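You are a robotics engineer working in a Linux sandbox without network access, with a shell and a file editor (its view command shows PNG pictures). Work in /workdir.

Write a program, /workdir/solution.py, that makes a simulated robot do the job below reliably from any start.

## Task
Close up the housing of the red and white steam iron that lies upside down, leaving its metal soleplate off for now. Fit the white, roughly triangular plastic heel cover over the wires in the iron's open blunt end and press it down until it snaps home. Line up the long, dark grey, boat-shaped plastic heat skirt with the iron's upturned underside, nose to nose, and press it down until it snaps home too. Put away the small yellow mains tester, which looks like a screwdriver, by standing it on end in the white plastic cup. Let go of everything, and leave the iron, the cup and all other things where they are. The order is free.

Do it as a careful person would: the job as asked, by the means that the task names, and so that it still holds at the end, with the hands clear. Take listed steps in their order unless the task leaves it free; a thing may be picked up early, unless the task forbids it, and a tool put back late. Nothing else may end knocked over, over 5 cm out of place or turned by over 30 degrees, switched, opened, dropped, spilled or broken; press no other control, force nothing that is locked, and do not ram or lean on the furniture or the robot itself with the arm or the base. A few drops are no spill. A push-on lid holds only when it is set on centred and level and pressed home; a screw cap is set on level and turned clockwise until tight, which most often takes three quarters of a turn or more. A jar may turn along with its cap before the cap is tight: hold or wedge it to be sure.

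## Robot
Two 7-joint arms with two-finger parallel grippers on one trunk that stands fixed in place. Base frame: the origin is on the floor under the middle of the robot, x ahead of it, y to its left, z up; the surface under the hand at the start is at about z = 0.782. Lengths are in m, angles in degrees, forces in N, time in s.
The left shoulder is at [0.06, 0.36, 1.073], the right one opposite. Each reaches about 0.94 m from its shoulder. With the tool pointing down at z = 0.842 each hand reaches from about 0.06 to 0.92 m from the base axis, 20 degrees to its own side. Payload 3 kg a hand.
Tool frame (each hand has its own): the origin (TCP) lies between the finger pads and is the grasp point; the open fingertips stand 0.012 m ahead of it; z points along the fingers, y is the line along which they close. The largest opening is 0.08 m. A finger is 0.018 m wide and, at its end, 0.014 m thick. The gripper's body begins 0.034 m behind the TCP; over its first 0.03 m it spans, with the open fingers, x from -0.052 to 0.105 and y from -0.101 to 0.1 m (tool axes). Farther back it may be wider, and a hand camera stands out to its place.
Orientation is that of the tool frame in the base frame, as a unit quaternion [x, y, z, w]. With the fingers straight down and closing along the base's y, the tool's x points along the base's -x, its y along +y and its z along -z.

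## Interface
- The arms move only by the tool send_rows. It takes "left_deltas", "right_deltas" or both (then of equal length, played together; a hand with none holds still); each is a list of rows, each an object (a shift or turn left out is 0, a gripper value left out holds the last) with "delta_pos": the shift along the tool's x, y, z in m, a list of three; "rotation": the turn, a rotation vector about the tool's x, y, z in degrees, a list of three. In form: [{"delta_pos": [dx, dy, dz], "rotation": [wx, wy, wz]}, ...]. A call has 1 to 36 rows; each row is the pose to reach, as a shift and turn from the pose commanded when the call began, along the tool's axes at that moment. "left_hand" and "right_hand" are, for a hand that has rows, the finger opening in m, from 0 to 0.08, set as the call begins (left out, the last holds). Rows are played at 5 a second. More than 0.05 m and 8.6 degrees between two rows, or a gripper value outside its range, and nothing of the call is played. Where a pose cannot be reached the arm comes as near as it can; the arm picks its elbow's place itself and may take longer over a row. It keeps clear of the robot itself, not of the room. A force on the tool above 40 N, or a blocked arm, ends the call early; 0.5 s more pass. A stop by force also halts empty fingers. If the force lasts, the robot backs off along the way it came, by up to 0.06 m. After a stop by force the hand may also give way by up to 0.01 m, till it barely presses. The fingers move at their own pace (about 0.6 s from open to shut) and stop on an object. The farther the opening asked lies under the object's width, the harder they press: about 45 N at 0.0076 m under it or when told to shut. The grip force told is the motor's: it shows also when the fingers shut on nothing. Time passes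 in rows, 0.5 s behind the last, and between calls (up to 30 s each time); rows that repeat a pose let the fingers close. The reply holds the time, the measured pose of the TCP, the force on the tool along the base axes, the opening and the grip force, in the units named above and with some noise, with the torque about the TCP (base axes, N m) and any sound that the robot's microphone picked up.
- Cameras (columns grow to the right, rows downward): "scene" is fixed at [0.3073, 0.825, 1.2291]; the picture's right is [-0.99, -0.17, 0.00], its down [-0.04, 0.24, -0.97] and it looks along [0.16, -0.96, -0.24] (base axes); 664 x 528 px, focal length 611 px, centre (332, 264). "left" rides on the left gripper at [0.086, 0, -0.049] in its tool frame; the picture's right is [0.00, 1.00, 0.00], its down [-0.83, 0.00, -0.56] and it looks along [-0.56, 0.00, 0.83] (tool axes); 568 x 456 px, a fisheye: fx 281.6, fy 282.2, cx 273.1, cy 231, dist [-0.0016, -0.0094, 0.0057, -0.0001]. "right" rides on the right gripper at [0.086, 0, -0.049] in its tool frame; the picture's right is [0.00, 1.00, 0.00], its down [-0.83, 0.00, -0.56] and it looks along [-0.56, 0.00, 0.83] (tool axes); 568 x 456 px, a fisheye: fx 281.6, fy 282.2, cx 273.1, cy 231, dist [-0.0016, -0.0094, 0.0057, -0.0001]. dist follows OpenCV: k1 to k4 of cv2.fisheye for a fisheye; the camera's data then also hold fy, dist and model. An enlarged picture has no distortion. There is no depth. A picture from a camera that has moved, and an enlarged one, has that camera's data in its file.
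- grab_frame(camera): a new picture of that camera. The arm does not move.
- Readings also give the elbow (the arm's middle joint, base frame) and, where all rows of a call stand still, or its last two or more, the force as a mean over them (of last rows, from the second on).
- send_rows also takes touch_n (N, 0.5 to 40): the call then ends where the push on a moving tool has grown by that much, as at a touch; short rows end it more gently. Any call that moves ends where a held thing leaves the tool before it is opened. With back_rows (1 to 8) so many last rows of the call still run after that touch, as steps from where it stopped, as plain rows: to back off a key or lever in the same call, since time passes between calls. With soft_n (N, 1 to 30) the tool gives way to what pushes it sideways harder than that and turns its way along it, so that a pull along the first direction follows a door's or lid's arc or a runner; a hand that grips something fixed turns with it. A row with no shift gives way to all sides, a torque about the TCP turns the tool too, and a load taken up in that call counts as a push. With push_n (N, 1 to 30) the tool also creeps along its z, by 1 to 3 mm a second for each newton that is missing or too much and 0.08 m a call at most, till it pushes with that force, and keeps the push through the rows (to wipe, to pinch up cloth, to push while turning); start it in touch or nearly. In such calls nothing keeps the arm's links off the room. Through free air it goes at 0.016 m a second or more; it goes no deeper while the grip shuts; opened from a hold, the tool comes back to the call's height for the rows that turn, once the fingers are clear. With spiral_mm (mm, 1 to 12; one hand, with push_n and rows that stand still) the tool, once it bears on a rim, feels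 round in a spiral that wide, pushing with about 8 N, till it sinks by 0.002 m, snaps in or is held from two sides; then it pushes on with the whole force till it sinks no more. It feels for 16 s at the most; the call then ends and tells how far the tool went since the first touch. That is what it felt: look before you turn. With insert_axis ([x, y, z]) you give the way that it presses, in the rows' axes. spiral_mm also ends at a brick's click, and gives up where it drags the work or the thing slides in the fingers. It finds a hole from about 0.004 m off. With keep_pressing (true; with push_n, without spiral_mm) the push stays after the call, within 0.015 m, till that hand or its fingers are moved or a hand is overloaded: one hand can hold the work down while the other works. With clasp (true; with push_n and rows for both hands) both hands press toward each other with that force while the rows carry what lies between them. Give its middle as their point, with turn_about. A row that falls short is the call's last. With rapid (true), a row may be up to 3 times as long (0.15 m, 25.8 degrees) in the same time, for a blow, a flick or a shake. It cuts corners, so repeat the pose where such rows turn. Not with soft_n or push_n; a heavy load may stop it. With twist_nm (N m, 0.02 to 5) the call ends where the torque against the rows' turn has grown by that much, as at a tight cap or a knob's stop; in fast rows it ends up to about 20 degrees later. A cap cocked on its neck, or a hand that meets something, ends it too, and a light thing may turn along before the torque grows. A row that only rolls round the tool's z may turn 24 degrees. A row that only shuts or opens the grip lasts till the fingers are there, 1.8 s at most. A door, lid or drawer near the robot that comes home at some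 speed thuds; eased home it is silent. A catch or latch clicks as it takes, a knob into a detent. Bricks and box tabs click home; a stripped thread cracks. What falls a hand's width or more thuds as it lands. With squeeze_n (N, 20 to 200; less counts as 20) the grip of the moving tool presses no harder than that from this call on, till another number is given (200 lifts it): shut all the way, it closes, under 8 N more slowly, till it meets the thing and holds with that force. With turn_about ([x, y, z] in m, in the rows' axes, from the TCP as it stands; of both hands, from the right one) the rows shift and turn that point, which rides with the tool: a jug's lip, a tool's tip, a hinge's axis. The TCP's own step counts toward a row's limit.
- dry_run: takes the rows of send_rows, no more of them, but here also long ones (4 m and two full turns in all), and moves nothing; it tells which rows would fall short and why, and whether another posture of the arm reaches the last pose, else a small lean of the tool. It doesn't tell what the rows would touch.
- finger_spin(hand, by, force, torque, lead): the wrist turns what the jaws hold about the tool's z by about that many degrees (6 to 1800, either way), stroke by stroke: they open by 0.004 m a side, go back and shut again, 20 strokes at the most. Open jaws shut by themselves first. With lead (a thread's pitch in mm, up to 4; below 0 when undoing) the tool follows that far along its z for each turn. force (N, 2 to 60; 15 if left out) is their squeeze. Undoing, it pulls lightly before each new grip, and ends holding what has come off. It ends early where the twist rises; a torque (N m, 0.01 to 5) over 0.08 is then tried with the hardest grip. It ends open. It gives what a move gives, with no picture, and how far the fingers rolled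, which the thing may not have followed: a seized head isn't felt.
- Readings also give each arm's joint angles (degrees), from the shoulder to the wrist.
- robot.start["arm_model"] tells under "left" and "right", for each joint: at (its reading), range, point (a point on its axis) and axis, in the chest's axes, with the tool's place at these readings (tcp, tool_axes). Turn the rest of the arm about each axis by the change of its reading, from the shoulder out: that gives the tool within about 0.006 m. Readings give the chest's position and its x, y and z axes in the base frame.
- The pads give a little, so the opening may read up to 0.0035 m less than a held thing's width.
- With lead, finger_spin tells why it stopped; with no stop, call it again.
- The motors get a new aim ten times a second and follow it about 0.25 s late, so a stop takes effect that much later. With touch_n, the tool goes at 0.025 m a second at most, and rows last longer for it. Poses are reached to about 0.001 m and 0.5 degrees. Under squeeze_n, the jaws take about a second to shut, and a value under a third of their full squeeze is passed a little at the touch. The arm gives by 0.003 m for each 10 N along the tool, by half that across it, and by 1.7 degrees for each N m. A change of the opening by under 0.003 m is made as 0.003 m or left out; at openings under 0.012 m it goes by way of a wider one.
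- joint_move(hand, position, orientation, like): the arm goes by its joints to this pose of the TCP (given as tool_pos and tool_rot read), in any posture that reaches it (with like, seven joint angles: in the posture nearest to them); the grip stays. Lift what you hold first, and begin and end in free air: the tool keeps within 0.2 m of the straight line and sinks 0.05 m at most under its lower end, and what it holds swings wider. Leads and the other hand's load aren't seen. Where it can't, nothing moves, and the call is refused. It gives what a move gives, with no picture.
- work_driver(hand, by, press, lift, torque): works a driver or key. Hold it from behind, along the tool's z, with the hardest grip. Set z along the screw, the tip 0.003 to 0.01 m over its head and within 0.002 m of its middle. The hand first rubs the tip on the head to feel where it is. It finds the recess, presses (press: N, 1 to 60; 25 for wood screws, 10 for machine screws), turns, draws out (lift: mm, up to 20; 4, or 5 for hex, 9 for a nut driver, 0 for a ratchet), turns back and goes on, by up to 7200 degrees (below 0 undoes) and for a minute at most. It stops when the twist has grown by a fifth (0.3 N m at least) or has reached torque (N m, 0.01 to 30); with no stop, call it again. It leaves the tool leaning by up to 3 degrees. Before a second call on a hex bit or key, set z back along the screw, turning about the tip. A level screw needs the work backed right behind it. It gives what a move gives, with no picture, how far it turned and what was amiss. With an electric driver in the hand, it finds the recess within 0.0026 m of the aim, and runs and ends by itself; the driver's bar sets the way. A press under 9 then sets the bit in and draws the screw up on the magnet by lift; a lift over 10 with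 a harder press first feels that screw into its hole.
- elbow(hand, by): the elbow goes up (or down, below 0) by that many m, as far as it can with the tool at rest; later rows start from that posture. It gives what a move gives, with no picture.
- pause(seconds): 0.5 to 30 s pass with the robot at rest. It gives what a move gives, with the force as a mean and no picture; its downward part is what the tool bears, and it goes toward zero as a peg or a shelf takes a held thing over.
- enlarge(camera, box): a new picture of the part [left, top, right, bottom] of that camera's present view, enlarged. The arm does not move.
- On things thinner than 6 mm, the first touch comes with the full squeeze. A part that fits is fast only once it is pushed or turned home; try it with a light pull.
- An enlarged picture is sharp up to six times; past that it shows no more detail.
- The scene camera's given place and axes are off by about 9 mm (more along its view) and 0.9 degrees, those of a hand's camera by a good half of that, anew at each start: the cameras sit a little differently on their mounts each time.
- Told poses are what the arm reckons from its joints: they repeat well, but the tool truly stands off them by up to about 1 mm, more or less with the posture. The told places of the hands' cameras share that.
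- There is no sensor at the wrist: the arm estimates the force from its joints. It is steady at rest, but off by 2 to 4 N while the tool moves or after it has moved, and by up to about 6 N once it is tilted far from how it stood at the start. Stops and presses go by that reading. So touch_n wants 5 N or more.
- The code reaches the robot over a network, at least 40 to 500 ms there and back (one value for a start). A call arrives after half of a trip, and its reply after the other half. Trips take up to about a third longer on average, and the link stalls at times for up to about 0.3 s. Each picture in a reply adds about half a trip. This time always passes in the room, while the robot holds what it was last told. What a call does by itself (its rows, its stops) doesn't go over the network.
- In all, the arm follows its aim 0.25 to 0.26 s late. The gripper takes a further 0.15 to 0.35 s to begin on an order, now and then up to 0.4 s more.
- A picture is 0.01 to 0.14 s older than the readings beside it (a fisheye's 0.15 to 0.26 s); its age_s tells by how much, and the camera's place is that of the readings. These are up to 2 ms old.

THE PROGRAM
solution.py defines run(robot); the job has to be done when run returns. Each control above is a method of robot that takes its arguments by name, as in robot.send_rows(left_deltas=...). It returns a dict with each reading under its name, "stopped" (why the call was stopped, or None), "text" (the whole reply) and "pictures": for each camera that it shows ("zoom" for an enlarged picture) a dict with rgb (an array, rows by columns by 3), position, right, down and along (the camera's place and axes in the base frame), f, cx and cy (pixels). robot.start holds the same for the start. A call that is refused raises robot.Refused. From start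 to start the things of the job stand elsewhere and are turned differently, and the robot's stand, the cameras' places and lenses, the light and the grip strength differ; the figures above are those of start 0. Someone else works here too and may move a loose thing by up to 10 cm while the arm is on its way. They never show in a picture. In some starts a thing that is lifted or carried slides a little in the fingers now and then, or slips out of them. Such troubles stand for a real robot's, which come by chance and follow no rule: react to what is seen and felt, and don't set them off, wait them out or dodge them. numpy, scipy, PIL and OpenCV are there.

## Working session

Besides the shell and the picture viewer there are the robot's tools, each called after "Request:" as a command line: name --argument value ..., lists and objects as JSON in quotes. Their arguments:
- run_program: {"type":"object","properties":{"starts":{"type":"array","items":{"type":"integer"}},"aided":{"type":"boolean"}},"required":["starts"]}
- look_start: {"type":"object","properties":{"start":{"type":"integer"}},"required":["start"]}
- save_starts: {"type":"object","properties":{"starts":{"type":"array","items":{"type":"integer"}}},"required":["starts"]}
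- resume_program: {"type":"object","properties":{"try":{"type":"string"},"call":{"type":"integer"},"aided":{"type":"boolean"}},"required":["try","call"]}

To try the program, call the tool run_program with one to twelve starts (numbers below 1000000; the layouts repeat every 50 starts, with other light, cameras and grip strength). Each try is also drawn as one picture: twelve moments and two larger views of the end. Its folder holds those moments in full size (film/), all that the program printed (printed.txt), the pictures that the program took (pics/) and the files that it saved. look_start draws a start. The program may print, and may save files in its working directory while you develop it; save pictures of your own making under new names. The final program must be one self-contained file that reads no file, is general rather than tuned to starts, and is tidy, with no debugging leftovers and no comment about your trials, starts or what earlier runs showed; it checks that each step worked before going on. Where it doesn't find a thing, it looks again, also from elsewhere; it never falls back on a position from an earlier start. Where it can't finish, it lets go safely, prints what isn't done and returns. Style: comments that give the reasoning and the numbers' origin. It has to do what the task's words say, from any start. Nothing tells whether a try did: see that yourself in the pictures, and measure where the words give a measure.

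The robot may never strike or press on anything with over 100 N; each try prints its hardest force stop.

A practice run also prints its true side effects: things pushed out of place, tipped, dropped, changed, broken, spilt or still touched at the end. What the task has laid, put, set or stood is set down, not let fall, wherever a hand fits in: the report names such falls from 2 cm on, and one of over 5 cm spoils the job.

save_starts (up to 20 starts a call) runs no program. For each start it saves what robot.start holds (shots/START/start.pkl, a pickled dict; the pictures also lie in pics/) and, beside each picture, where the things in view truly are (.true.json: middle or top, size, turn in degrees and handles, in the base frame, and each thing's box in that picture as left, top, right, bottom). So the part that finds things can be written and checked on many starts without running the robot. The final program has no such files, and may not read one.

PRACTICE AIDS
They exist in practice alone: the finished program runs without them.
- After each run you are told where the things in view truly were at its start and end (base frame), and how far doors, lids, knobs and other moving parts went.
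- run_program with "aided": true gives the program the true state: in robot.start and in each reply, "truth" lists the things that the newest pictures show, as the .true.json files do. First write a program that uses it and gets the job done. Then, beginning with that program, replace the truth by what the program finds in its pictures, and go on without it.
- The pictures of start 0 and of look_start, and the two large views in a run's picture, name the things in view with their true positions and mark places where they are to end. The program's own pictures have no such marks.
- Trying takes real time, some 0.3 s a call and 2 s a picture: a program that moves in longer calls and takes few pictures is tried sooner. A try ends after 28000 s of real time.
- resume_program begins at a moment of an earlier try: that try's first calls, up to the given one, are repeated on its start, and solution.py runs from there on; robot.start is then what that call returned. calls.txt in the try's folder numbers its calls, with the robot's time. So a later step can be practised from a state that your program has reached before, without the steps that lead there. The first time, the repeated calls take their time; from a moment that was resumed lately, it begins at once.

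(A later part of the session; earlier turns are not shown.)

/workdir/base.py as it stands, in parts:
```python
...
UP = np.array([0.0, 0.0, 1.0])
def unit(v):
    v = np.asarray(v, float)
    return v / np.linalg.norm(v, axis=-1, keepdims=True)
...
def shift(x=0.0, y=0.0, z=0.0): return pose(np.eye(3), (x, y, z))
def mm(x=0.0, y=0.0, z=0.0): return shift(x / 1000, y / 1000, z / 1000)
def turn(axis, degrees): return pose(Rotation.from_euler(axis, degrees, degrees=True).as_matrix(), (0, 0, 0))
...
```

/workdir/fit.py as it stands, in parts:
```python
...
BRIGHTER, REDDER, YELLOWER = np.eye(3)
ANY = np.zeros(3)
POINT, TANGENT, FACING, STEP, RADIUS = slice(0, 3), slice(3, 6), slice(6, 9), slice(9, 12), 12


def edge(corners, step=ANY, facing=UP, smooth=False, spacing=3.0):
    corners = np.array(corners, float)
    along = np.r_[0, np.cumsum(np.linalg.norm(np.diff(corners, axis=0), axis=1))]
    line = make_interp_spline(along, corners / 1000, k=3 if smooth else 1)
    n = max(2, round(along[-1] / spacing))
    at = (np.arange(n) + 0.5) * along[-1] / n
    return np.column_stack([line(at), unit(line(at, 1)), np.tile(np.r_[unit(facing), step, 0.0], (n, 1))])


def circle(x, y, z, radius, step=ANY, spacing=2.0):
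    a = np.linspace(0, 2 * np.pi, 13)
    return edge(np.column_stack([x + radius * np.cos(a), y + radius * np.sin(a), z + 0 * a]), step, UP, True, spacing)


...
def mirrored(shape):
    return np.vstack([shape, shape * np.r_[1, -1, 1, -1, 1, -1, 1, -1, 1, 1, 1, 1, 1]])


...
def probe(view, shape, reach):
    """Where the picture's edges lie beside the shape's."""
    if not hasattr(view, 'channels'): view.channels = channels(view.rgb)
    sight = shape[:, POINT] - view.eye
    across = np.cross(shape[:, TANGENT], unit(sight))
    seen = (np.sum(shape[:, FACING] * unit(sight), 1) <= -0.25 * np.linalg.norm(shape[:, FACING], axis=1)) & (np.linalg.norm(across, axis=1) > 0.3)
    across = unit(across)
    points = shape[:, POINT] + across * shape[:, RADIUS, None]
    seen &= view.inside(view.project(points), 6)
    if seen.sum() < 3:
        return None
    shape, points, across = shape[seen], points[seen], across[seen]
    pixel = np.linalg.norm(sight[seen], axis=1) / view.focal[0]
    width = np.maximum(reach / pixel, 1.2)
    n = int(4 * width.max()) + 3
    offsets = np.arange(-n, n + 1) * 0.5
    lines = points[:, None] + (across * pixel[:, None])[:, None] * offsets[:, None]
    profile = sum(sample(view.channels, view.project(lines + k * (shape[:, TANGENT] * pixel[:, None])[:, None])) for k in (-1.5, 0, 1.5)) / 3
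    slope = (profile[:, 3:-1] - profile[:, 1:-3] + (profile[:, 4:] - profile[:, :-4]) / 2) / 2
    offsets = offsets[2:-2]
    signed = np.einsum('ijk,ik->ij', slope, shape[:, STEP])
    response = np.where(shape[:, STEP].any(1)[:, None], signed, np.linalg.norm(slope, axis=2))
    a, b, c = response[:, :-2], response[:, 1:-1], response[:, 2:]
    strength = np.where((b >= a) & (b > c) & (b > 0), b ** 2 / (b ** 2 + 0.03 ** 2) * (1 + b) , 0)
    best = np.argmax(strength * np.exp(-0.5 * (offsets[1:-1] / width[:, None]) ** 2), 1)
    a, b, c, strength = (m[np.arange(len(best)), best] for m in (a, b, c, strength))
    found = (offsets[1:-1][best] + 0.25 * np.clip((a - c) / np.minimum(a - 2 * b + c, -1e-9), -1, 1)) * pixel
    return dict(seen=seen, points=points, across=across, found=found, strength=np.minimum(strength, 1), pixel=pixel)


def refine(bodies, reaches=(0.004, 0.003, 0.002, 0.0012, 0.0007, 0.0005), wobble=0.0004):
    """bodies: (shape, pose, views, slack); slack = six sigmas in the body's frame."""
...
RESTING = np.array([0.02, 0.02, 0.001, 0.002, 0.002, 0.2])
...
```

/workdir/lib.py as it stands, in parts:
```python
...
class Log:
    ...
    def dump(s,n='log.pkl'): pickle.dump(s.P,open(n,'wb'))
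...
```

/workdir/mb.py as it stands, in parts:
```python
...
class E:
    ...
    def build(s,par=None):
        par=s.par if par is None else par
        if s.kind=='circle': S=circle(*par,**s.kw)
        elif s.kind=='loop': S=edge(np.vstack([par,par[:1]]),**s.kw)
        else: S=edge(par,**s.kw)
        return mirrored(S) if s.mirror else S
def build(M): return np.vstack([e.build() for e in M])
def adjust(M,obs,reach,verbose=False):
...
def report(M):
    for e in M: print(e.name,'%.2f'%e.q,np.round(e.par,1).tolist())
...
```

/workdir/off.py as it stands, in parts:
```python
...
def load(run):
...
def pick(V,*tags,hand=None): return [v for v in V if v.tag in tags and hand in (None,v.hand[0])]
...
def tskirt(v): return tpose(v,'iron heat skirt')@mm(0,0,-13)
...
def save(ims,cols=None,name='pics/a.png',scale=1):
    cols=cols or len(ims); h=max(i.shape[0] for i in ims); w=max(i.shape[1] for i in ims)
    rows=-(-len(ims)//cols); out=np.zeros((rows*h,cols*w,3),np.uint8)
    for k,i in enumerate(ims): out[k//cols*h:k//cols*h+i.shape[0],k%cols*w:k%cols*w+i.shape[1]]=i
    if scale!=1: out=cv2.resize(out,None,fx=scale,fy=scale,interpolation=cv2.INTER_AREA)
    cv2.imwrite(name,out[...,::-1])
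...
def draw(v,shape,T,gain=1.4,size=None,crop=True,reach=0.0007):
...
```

Request:
run_program --starts '[25]' --aided true

```text
start 25: the program ran to its end; ended at 280 s after 196 calls; force stops 0; side effects: none; picture: runs/022_start25/film.png
truly, at the start (base frame, m): steam iron housing middle [0.901, -0.066, 0.867], turned 66.0 degrees; yellow mains tester middle [0.486, -0.13, 0.788], turned -90.0 degrees; plastic cup middle [0.378, -0.028, 0.83], turned 92.0 degrees; iron heel cover middle [0.541, 0.099, 0.789], turned -56.0 degrees; red steam seal middle [0.733, 0.062, 0.809], turned -90.0 degrees; black rag middle [0.676, -0.425, 0.799], its own corners [[0.662, -0.26, 0.785], [0.586, -0.575, 0.785], [0.706, -0.574, 0.785], [0.779, -0.282, 0.809]], 56% lying open; bit case lid middle [0.779, 0.1, 0.819], turned to -0.0 degrees (shut 0.0, open 165.0); iron soleplate middle [0.713, -0.135, 0.815], turned 147.0 degrees; screwdriver bit case middle [0.776, 0.108, 0.81], turned -63.0 degrees; steel terminal screw middle [0.767, -0.193, 0.823], turned to 0.0 degrees (shut 0.0, open 1080.0); iron heat skirt middle [0.882, -0.034, 0.941], turned 57.0 degrees; small screw middle [0.776, -0.327, 0.809], turned -140.0 degrees; brass terminal screw middle [0.789, -0.16, 0.823], turned to 360.0 degrees (shut 0.0, open 1080.0)
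truly, at the end (base frame, m): steam iron housing middle [0.903, -0.063, 0.867], turned 66.0 degrees; yellow mains tester middle [0.486, -0.13, 0.788], turned -90.0 degrees; plastic cup middle [0.378, -0.028, 0.83], turned 92.0 degrees; iron heel cover middle [0.837, -0.194, 0.869], turned 66.0 degrees; skirt's neutral contact middle [0.85, -0.117, 0.933], slid to -0.0 (shut 0.0, open 0.002); steel terminal screw middle [0.767, -0.193, 0.823], turned to 0.0 degrees (shut 0.0, open 1080.0); skirt's live contact middle [0.886, -0.133, 0.933], slid to -0.0 (shut 0.0, open 0.002); brass terminal screw middle [0.789, -0.16, 0.823], turned to 360.0 degrees (shut 0.0, open 1080.0); iron soleplate middle [0.713, -0.135, 0.815], turned 147.0 degrees; long red screwdriver middle [0.783, -0.239, 0.816], turned -87.0 degrees; small screw middle [0.776, -0.327, 0.809], turned -140.0 degrees; green screwdriver middle [0.851, -0.275, 0.821], turned -80.0 degrees; iron heat skirt middle [0.905, -0.043, 0.941], turned 66.0 degrees; pliers handle middle [0.822, -0.364, 0.812], turned to 0.0 degrees (shut 0.0, open 32.0); red pliers middle [0.837, -0.376, 0.813], turned 38.0 degrees; ceramic bead middle [0.956, -0.184, 0.808], turned -78.0 degrees
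truly, parts that move: bit case lid turns from 0 (shut) to 165 (open) degrees: -0 at the start, -0 to -0 on the way, -0 at the end; steel terminal screw turns from 0 (shut) to 1080 (open) degrees: 0 at the start, 0 to 0 on the way, 0 at the end; brass terminal screw turns from 0 (shut) to 1080 (open) degrees: 360 at the start, 360 to 360 on the way, 360 at the end; fan motor shaft turns from 0 (shut) to 360 (open) degrees: -0 at the start, -0 to -0 on the way, -0 at the end; pliers handle turns from 0 (shut) to 32 (open) degrees: 0 at the start, 0 to 0 on the way, 0 at the end; large fibre router front antenna turns from 4 (shut) to 95 (open) degrees: 4.4 at the start, 4.4 to 4.4 on the way, 4.4 at the end; large fibre router back antenna turns from 18 (shut) to 95 (open) degrees: 17.7 at the start, 17.7 to 17.7 on the way, 17.7 at the end; large fibre router power button slides from 0 (shut) to 2 (open) mm: -0 at the start, -0 to -0 on the way, -0 at the end
  MOVE left 19.2 [0.718 0.115 1.124] [-2.8 35.7 35.5] [ 76.  64. -96.  88.  88.  96. 119.] 
  MOVE right 59.4 [ 0.755 -0.237  0.928] [ 13.  -61.7  11.6] [  -4.   35.   15.  117.  -11.  -33. -128.] 
  MOVE left 101.6 [0.582 0.124 0.915] [0.6 8.7 3.1] [ 91.  71. -88. 116.  87.  92. 119.] 
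tab 0.0026
press True 21.2 0.02 0.0063
  MOVE right 183.1 [0.844 0.025 1.011] [13.3 75.3 -0.2] [  21.   44.    8.   71.  -50.   49. -101.] 
  MOVE right 184.1 [ 0.778 -0.055  0.99 ] [ 38.6 -23.1  23.7] [ 22.  42.   7.  73. -53.  47. -98.] 
  MOVE right 189.8 [ 0.756 -0.237  0.928] [ 11.7 -60.8  12. ] [  -9.   36.   21.  117.   -7.  -33. -135.] 
wall 0.004
bar 0.0143
press True 21.3 0.016 0.0027
(array([-146.5,    0.5,    2. ]), 66.0, 0)
  MOVE right 279.1 [ 0.751 -0.245  0.926] [  9.2 -50.2  10.2] [  10.   34.   -3.  117.  -16.  -32. -119.] 
  MOVE right 280.1 [ 0.724 -0.209  0.925] [ 46.  -10.8  34.5] [   0.   34.   10.  118.   -6.  -32. -133.]
```

```bash
cd /workdir
cat > mh.py <<'EOF'
exec(open('mb.py').read())
V=load('022_start25'); I0=shift(.901,-.066,.867)@turn('z',66)@mm(0,6.5,0)
F=(0,1,-0.6); WIN=np.array([-0.7,-0.2,-0.7])
M=[E('oval','open',[(-35,23.4,-50),(-73,23.7,-49),(-105,25,-42.5),(-121,26.5,-34),(-128,29.5,-24),(-127,34,-12),(-115,42,1),(-87.5,49,13),(-29,50.6,18.7),(29,43,17),(58,31,11),(72,20,1.5),(77,11,-11),(71,9,-26)],3,step=REDDER,facing=F,smooth=True),
 E('window low','open',[(78,29,31),(62,35,27),(25,44,23.5),(-20,49,23),(-52,51,26),(-68,51,30)],3,step=WIN,facing=F,smooth=True),
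 E('window up','open',[(-68,52,34),(-52,55,38),(-15.5,56,42.5),(32,50,43.5),(63,39,40.5),(78,30,36.5)],3,step=WIN,facing=F,smooth=True),
 E('stripe','open',[(86,8,-21.5),(107,7.5,8),(129,7,35.7)],3,step=REDDER,facing=(0.4,1,-0.6),smooth=False),
 E('post','circle',(-94,-41,51,4.2),1,step=BRIGHTER),
 E('posthole','circle',(-94,-41,51,1.2),1,step=-BRIGHTER,spacing=1.2),
 E('rim','open',[(30,-46.5,60.5),(-10,-53.3,60.5),(-50,-55.4,60.5),(-85,-54.8,60.5)],1,step=BRIGHTER,smooth=True,facing=(0,0.2,1)),
 E('rear rim','open',[(-103,-52.7,51),(-124,-50.8,51)],1,step=BRIGHTER,facing=(0,0.2,1)),
 E('panel','open',[(-138,32.6,2),(-136,20,-41),(-136,-20,-41),(-138,-32.6,2)],1.5,step=REDDER,facing=(-1,0,-0.3)),
 E('lug','loop',[(-144,-52.7,56),(-138,-52.7,56),(-138,-46,56),(-144,-46,56)],0.7,step=BRIGHTER,spacing=2),
 E('lug2','loop',[(-144,46,56),(-138,46,56),(-138,52.7,56),(-144,52.7,56)],0.7,step=BRIGHTER,spacing=2),
 E('square','loop',[(-132,45,3),(-132,47,13),(-124,47,13),(-124,45,3)][::-1],2,step=REDDER,spacing=2,facing=F),
 ]
obs=[(v,I0) for v in pick(V,'loose','iron','pregrip')]
for it,reach in enumerate((0.003,0.002,0.002,0.0015,0.0015,0.001,0.001,0.0007,0.0007,0.0005,0.0005)):
    adjust(M,obs,reach)
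    if it in (3,6):
        for e in M: e.p0=e.par.copy()
report(M); S=build(M)
pickle.dump([(e.name,e.par) for e in M],open('mh.pkl','wb'))
L=pick(V,'loose')
save([draw(L[i],S,I0,size=560,crop=False) for i in (0,4,5,7,11,14)],3)
EOF
time python mh.py
```

```text
022_start25 0.664 5764 [array([-10.26,   1.94,   4.83,  -0.32,   0.02,  -0.54,   0.37,  -0.13,   0.17]), array([ 2.28,  6.68,  2.02,  0.13, -0.09,  0.23,  0.  ,  0.  ,  0.  ])]
oval 0.80 [[-34.8, 26.4, -46.5], [-72.6, 26.7, -45.4], [-104.3, 26.6, -40.0], [-120.1, 27.3, -32.9], [-127.1, 29.4, -23.8], [-126.6, 32.8, -11.7], [-115.2, 39.7, 2.5], [-87.2, 45.4, 13.6], [-29.1, 49.9, 19.8], [28.8, 41.7, 18.1], [58.4, 30.9, 12.1], [74.3, 21.3, 2.4], [77.8, 13.1, -11.9], [69.8, 11.9, -25.6]]
window low 0.71 [[78.1, 29.8, 31.9], [61.8, 35.0, 28.7], [25.1, 44.7, 25.3], [-19.7, 50.8, 25.0], [-51.6, 52.8, 27.8], [-67.6, 53.0, 31.7]]
window up 0.63 [[-68.1, 53.1, 33.8], [-52.3, 55.6, 39.3], [-15.5, 56.8, 44.0], [32.0, 50.0, 44.7], [63.7, 40.4, 42.4], [79.8, 32.4, 39.1]]
stripe 0.85 [[85.1, 7.3, -20.7], [108.6, 7.8, 7.4], [128.3, 7.7, 36.2]]
post 0.52 [-93.1, -41.6, 50.3, 4.3]
posthole 0.52 [-93.1, -41.5, 50.7, 1.0]
rim 0.49 [[29.9, -46.3, 61.9], [-10.0, -53.3, 60.6], [-50.0, -55.8, 59.6], [-85.0, -55.0, 60.8]]
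rear rim 0.46 [[-103.0, -52.8, 52.4], [-124.0, -50.7, 52.4]]
panel 0.86 [[-138.4, 33.2, 1.8], [-136.0, 20.0, -41.0], [-136.0, -19.9, -41.0], [-137.5, -32.1, 2.2]]
lug 0.63 [[-143.2, -53.2, 55.8], [-137.1, -53.1, 55.1], [-137.2, -46.1, 55.5], [-143.5, -45.9, 55.3]]
lug2 0.61 [[-143.0, 46.4, 55.6], [-137.0, 46.6, 55.7], [-137.1, 53.4, 55.8], [-143.0, 53.5, 55.7]]
square 0.11 [[-124.8, 45.7, 2.7], [-125.4, 48.3, 13.1], [-132.6, 47.5, 13.0], [-132.2, 45.2, 2.9]]
real	0m8.638s
user	0m13.610s
sys	0m0.347s
```

View /workdir/pics/a.png

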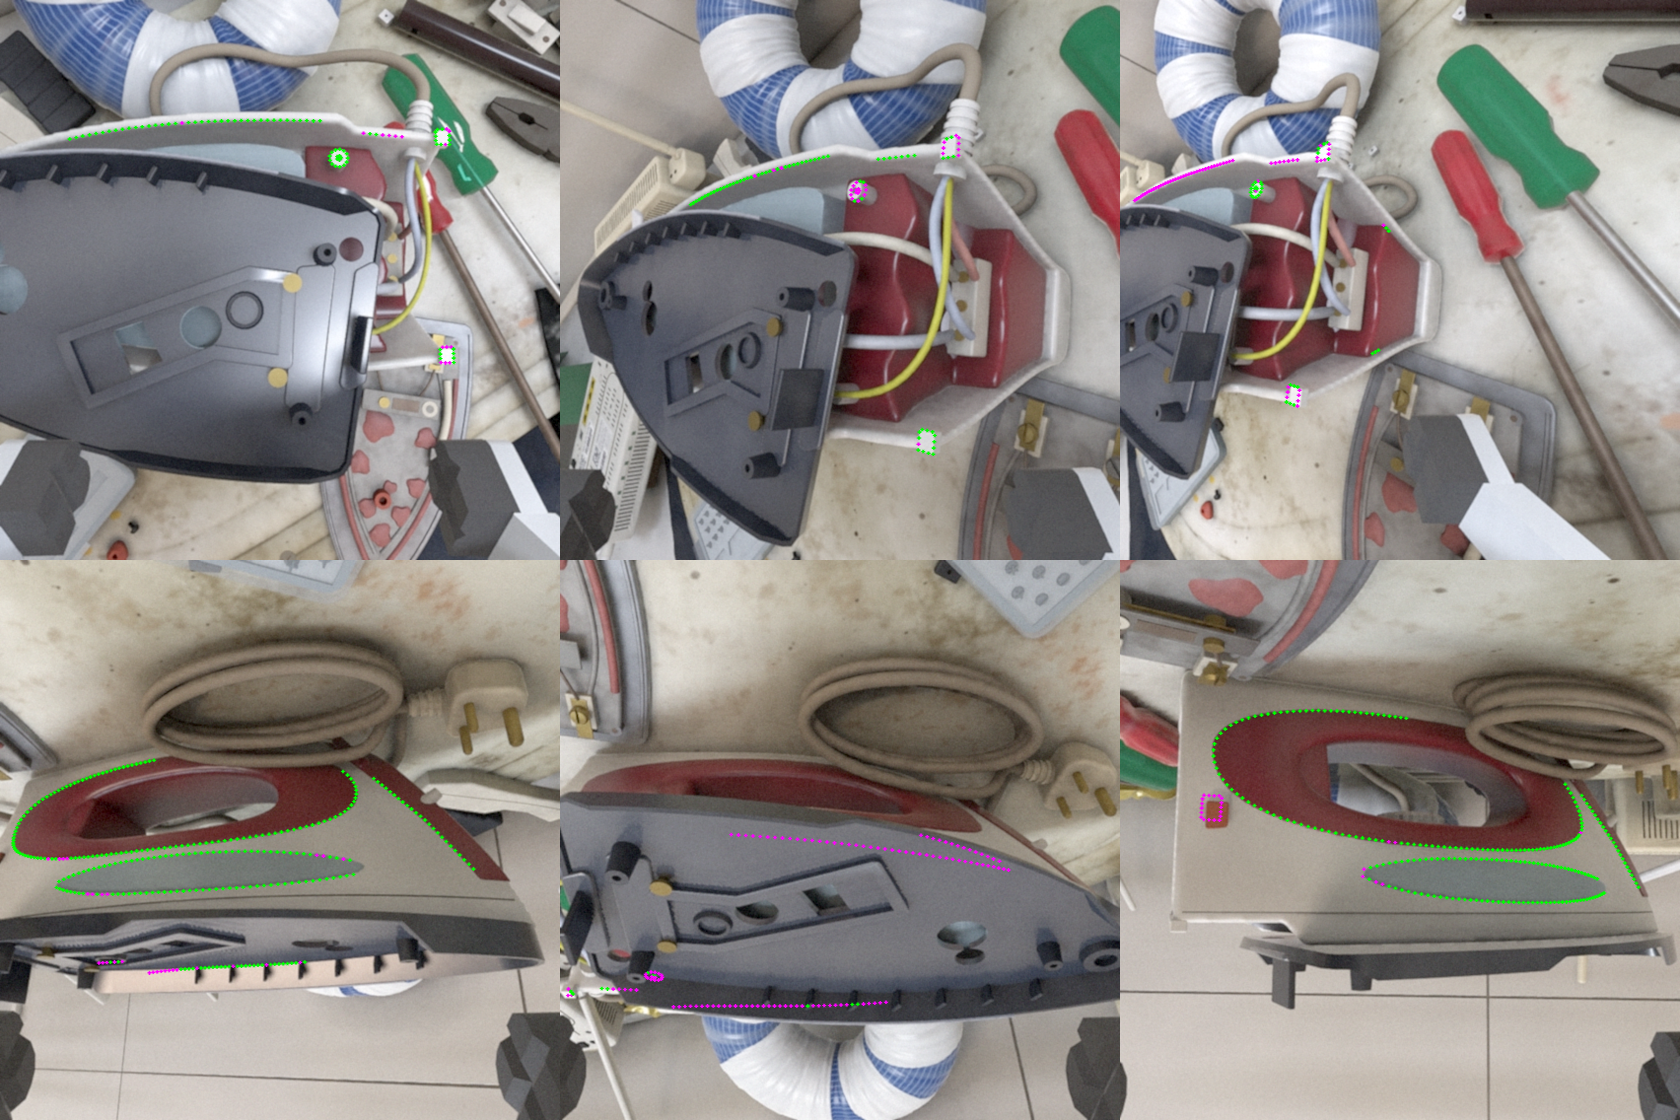

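```bash
cd /workdir && python - <<'EOF'
s=open('fit.py').read()
s=s.replace("POINT, TANGENT, FACING, STEP, RADIUS = slice(0, 3), slice(3, 6), slice(6, 9), slice(9, 12), 12","POINT, TANGENT, FACING, STEP, CONE, RADIUS = slice(0, 3), slice(3, 6), slice(6, 9), slice(9, 12), 12, 13")
s=s.replace("def edge(corners, step=ANY, facing=UP, smooth=False, spacing=3.0):","def edge(corners, step=ANY, facing=UP, cone=70, smooth=False, spacing=3.0):")
s=s.replace("np.r_[unit(facing), step, 0.0]","np.r_[unit(facing), step, np.cos(np.radians(cone)), 0.0]")
s=s.replace("def circle(x, y, z, radius, step=ANY, spacing=2.0):","def circle(x, y, z, radius, step=ANY, cone=70, spacing=2.0):").replace("step, UP, True, spacing)","step, UP, cone, True, spacing)")
s=s.replace("np.r_[1, -1, 1, -1, 1, -1, 1, -1, 1, 1, 1, 1, 1]","np.r_[1, -1, 1, -1, 1, -1, 1, -1, 1, 1, 1, 1, 1, 1]")
s=s.replace("(np.sum(shape[:, FACING] * unit(sight), 1) <= -0.25 * np.linalg.norm(shape[:, FACING], axis=1))","(-np.sum(shape[:, FACING] * unit(sight), 1) >= shape[:, CONE])")
open('fit.py','w').write(s)
EOF
cat > ms.py <<'EOF'
exec(open('mb.py').read())
V=load('022_start25'); S0=shift(.882,-.034,.928)@turn('z',57)
top=lambda L,z:[( -40+(x+40)*(235-z)/231, 15+(y-15)*(235-z)/231, z) for x,y in L]
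M=[E('far rim','open',top([(-105,-64),(-70,-66.5),(-35,-66.5),(0,-62.5),(40,-54),(80,-40),(105,-27),(126,-14)],12),1.5,smooth=True,cone=65),
 E('near rim nose','open',top([(126,15),(108,27),(90,37)],12),1.5,cone=65),
 E('near rim low','open',top([(68,44),(40,54),(10,61),(-20,65)],3),1.5,cone=65,smooth=True),
 E('near rim rear','open',top([(-32,65.5),(-55,66.5),(-80,66),(-105,63)],12),1.5,cone=65,smooth=True),
 E('far floor','open',top([(-103,-53.5),(-70,-56),(-35,-55.5),(0,-52),(40,-44),(80,-29),(100,-19),(116,-7)],2),1.5,step=BRIGHTER,smooth=True,facing=(0,0.4,1),cone=60),
 E('near floor nose','open',top([(116,8),(98,21),(80,32)],2),1.5,step=BRIGHTER,facing=(0,-0.6,1),cone=55),
 E('near floor rear','open',top([(-40,62),(-70,61),(-103,58)],2),1.5,step=BRIGHTER,facing=(0,-0.6,1),cone=55),
 E('rear a','open',[(-125,-33,4),(-124.5,-48,4)],1.5,cone=60),
 E('rear b','open',[(-124.5,48,4),(-125,26,4)],1.5,cone=60),
 E('disc a','circle',(-89.5,-20,8,4),1,step=YELLOWER,spacing=1.5),
 E('disc b','circle',(-89.5,20,8,4),1,step=YELLOWER,spacing=1.5),
 E('hole a','circle',(-111.5,-38.5,2,5),1,cone=45),
 E('hole b','circle',(-52.5,5,3,8.7),1,cone=50),
 E('hole c','circle',(34,3,2,10.3),1,cone=60,spacing=3),
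 E('ring','circle',(-70,-5,5,8),1,step=-BRIGHTER,cone=40),
 E('window','loop',[(-38,19.5,3),(-28,7,3),(-15.5,14,3),(-25.5,29,3)],1.5,cone=55),
 E('pin a','circle',(-101,-35,17,1.5),1,step=-BRIGHTER,spacing=1.2,cone=45),
 E('pin b','circle',(-101,35,17,1.5),1,step=-BRIGHTER,spacing=1.2,cone=45),
 E('pin c','circle',(75,0,17,1.5),1.5,step=-BRIGHTER,spacing=1.2,cone=45),
 E('keel','open',[(-115,55,0),(-70,60,0),(-20,60,0),(30,52,0),(80,34,0),(115,12,0)],2,step=BRIGHTER,smooth=True,facing=(0,1,-0.6),cone=60),
 ]
G=[[pick(V,'loose','iron','pregrip'),S0],[pick(V,'seated','snapped'),tskirt(pick(V,'seated')[0])]]
for it,reach in enumerate((0.002,0.002,0.0015,0.0015,0.001,0.001,0.0007,0.0007,0.0005,0.0005)):
    adjust(M,[(v,T) for g,T in G[:1+(it>1)] for v in g],reach)
    if it>=1: (G[1][1],),q=refine([(build(M),G[1][1],G[1][0],RESTING)],reaches=(reach*1.5,reach))
    if it in (3,6):
        for e in M: e.p0=e.par.copy()
report(M); S=build(M)
pickle.dump([(e.name,e.par) for e in M],open('ms.pkl','wb'))
L=pick(V,'loose'); K=pick(V,'seated')
save([draw(L[i],S,S0,size=560,crop=False) for i in (0,1,8)]+[draw(K[i],S,G[1][1],size=560,crop=False) for i in (3,4,8)],3)
EOF
time python ms.py
```

```text
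far rim 0.72 [[-102.7, -59.4, 14.0], [-69.1, -62.5, 15.2], [-35.2, -62.8, 15.1], [-1.4, -59.8, 15.2], [37.3, -51.3, 15.1], [75.9, -38.0, 12.6], [100.2, -25.9, 11.6], [120.2, -12.9, 12.7]]
near rim nose 0.51 [[120.2, 15.1, 11.0], [102.3, 25.4, 13.7], [84.9, 35.3, 12.4]]
near rim low 0.70 [[67.8, 42.2, 3.2], [39.8, 52.3, 3.4], [9.9, 59.6, 3.6], [-20.2, 63.4, 3.6]]
near rim rear 0.55 [[-32.3, 63.5, 11.4], [-54.5, 63.7, 11.9], [-78.5, 62.9, 10.6], [-102.7, 60.5, 10.5]]
far floor 0.51 [[-103.6, -53.7, 4.2], [-70.3, -56.3, 4.7], [-34.9, -56.5, 4.5], [0.5, -53.0, 4.7], [40.6, -44.2, 2.7], [80.0, -26.9, 5.4], [100.3, -17.5, 2.7], [117.6, -7.7, 1.1]]
near floor nose 0.83 [[117.0, 7.3, 3.1], [97.7, 18.7, 4.1], [79.1, 29.0, 2.6]]
near floor rear 0.67 [[-40.0, 60.4, 3.4], [-70.2, 59.8, 3.0], [-103.4, 56.9, 2.5]]
rear a 0.74 [[-123.2, -32.9, 2.8], [-123.2, -47.9, 2.9]]
rear b 0.61 [[-122.9, 47.9, 3.1], [-124.7, 26.0, 3.2]]
disc a 0.54 [-90.1, -20.1, 6.9, 4.0]
disc b 0.50 [-90.3, 19.8, 6.9, 4.1]
hole a 0.70 [-113.1, -38.9, 3.0, 5.0]
hole b 0.66 [-54.1, 4.6, 2.7, 8.8]
hole c 0.51 [33.1, 2.0, 2.3, 10.3]
ring 0.76 [-71.6, -5.6, 3.4, 8.2]
window 0.58 [[-38.9, 19.5, 3.1], [-28.8, 6.3, 2.9], [-17.0, 12.0, 2.8], [-27.2, 27.9, 3.4]]
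pin a 0.87 [-102.1, -34.2, 15.7, 1.1]
pin b 0.71 [-102.2, 33.7, 15.8, 1.1]
pin c 0.48 [73.1, -0.8, 14.4, 2.4]
keel 0.79 [[-115.2, 56.6, 1.9], [-70.2, 62.7, 1.8], [-19.8, 63.0, 1.9], [30.7, 54.7, 1.9], [81.0, 36.1, 2.0], [116.8, 15.0, 1.7]]
real	0m2.483s
user	0m3.608s
sys	0m0.157s
```

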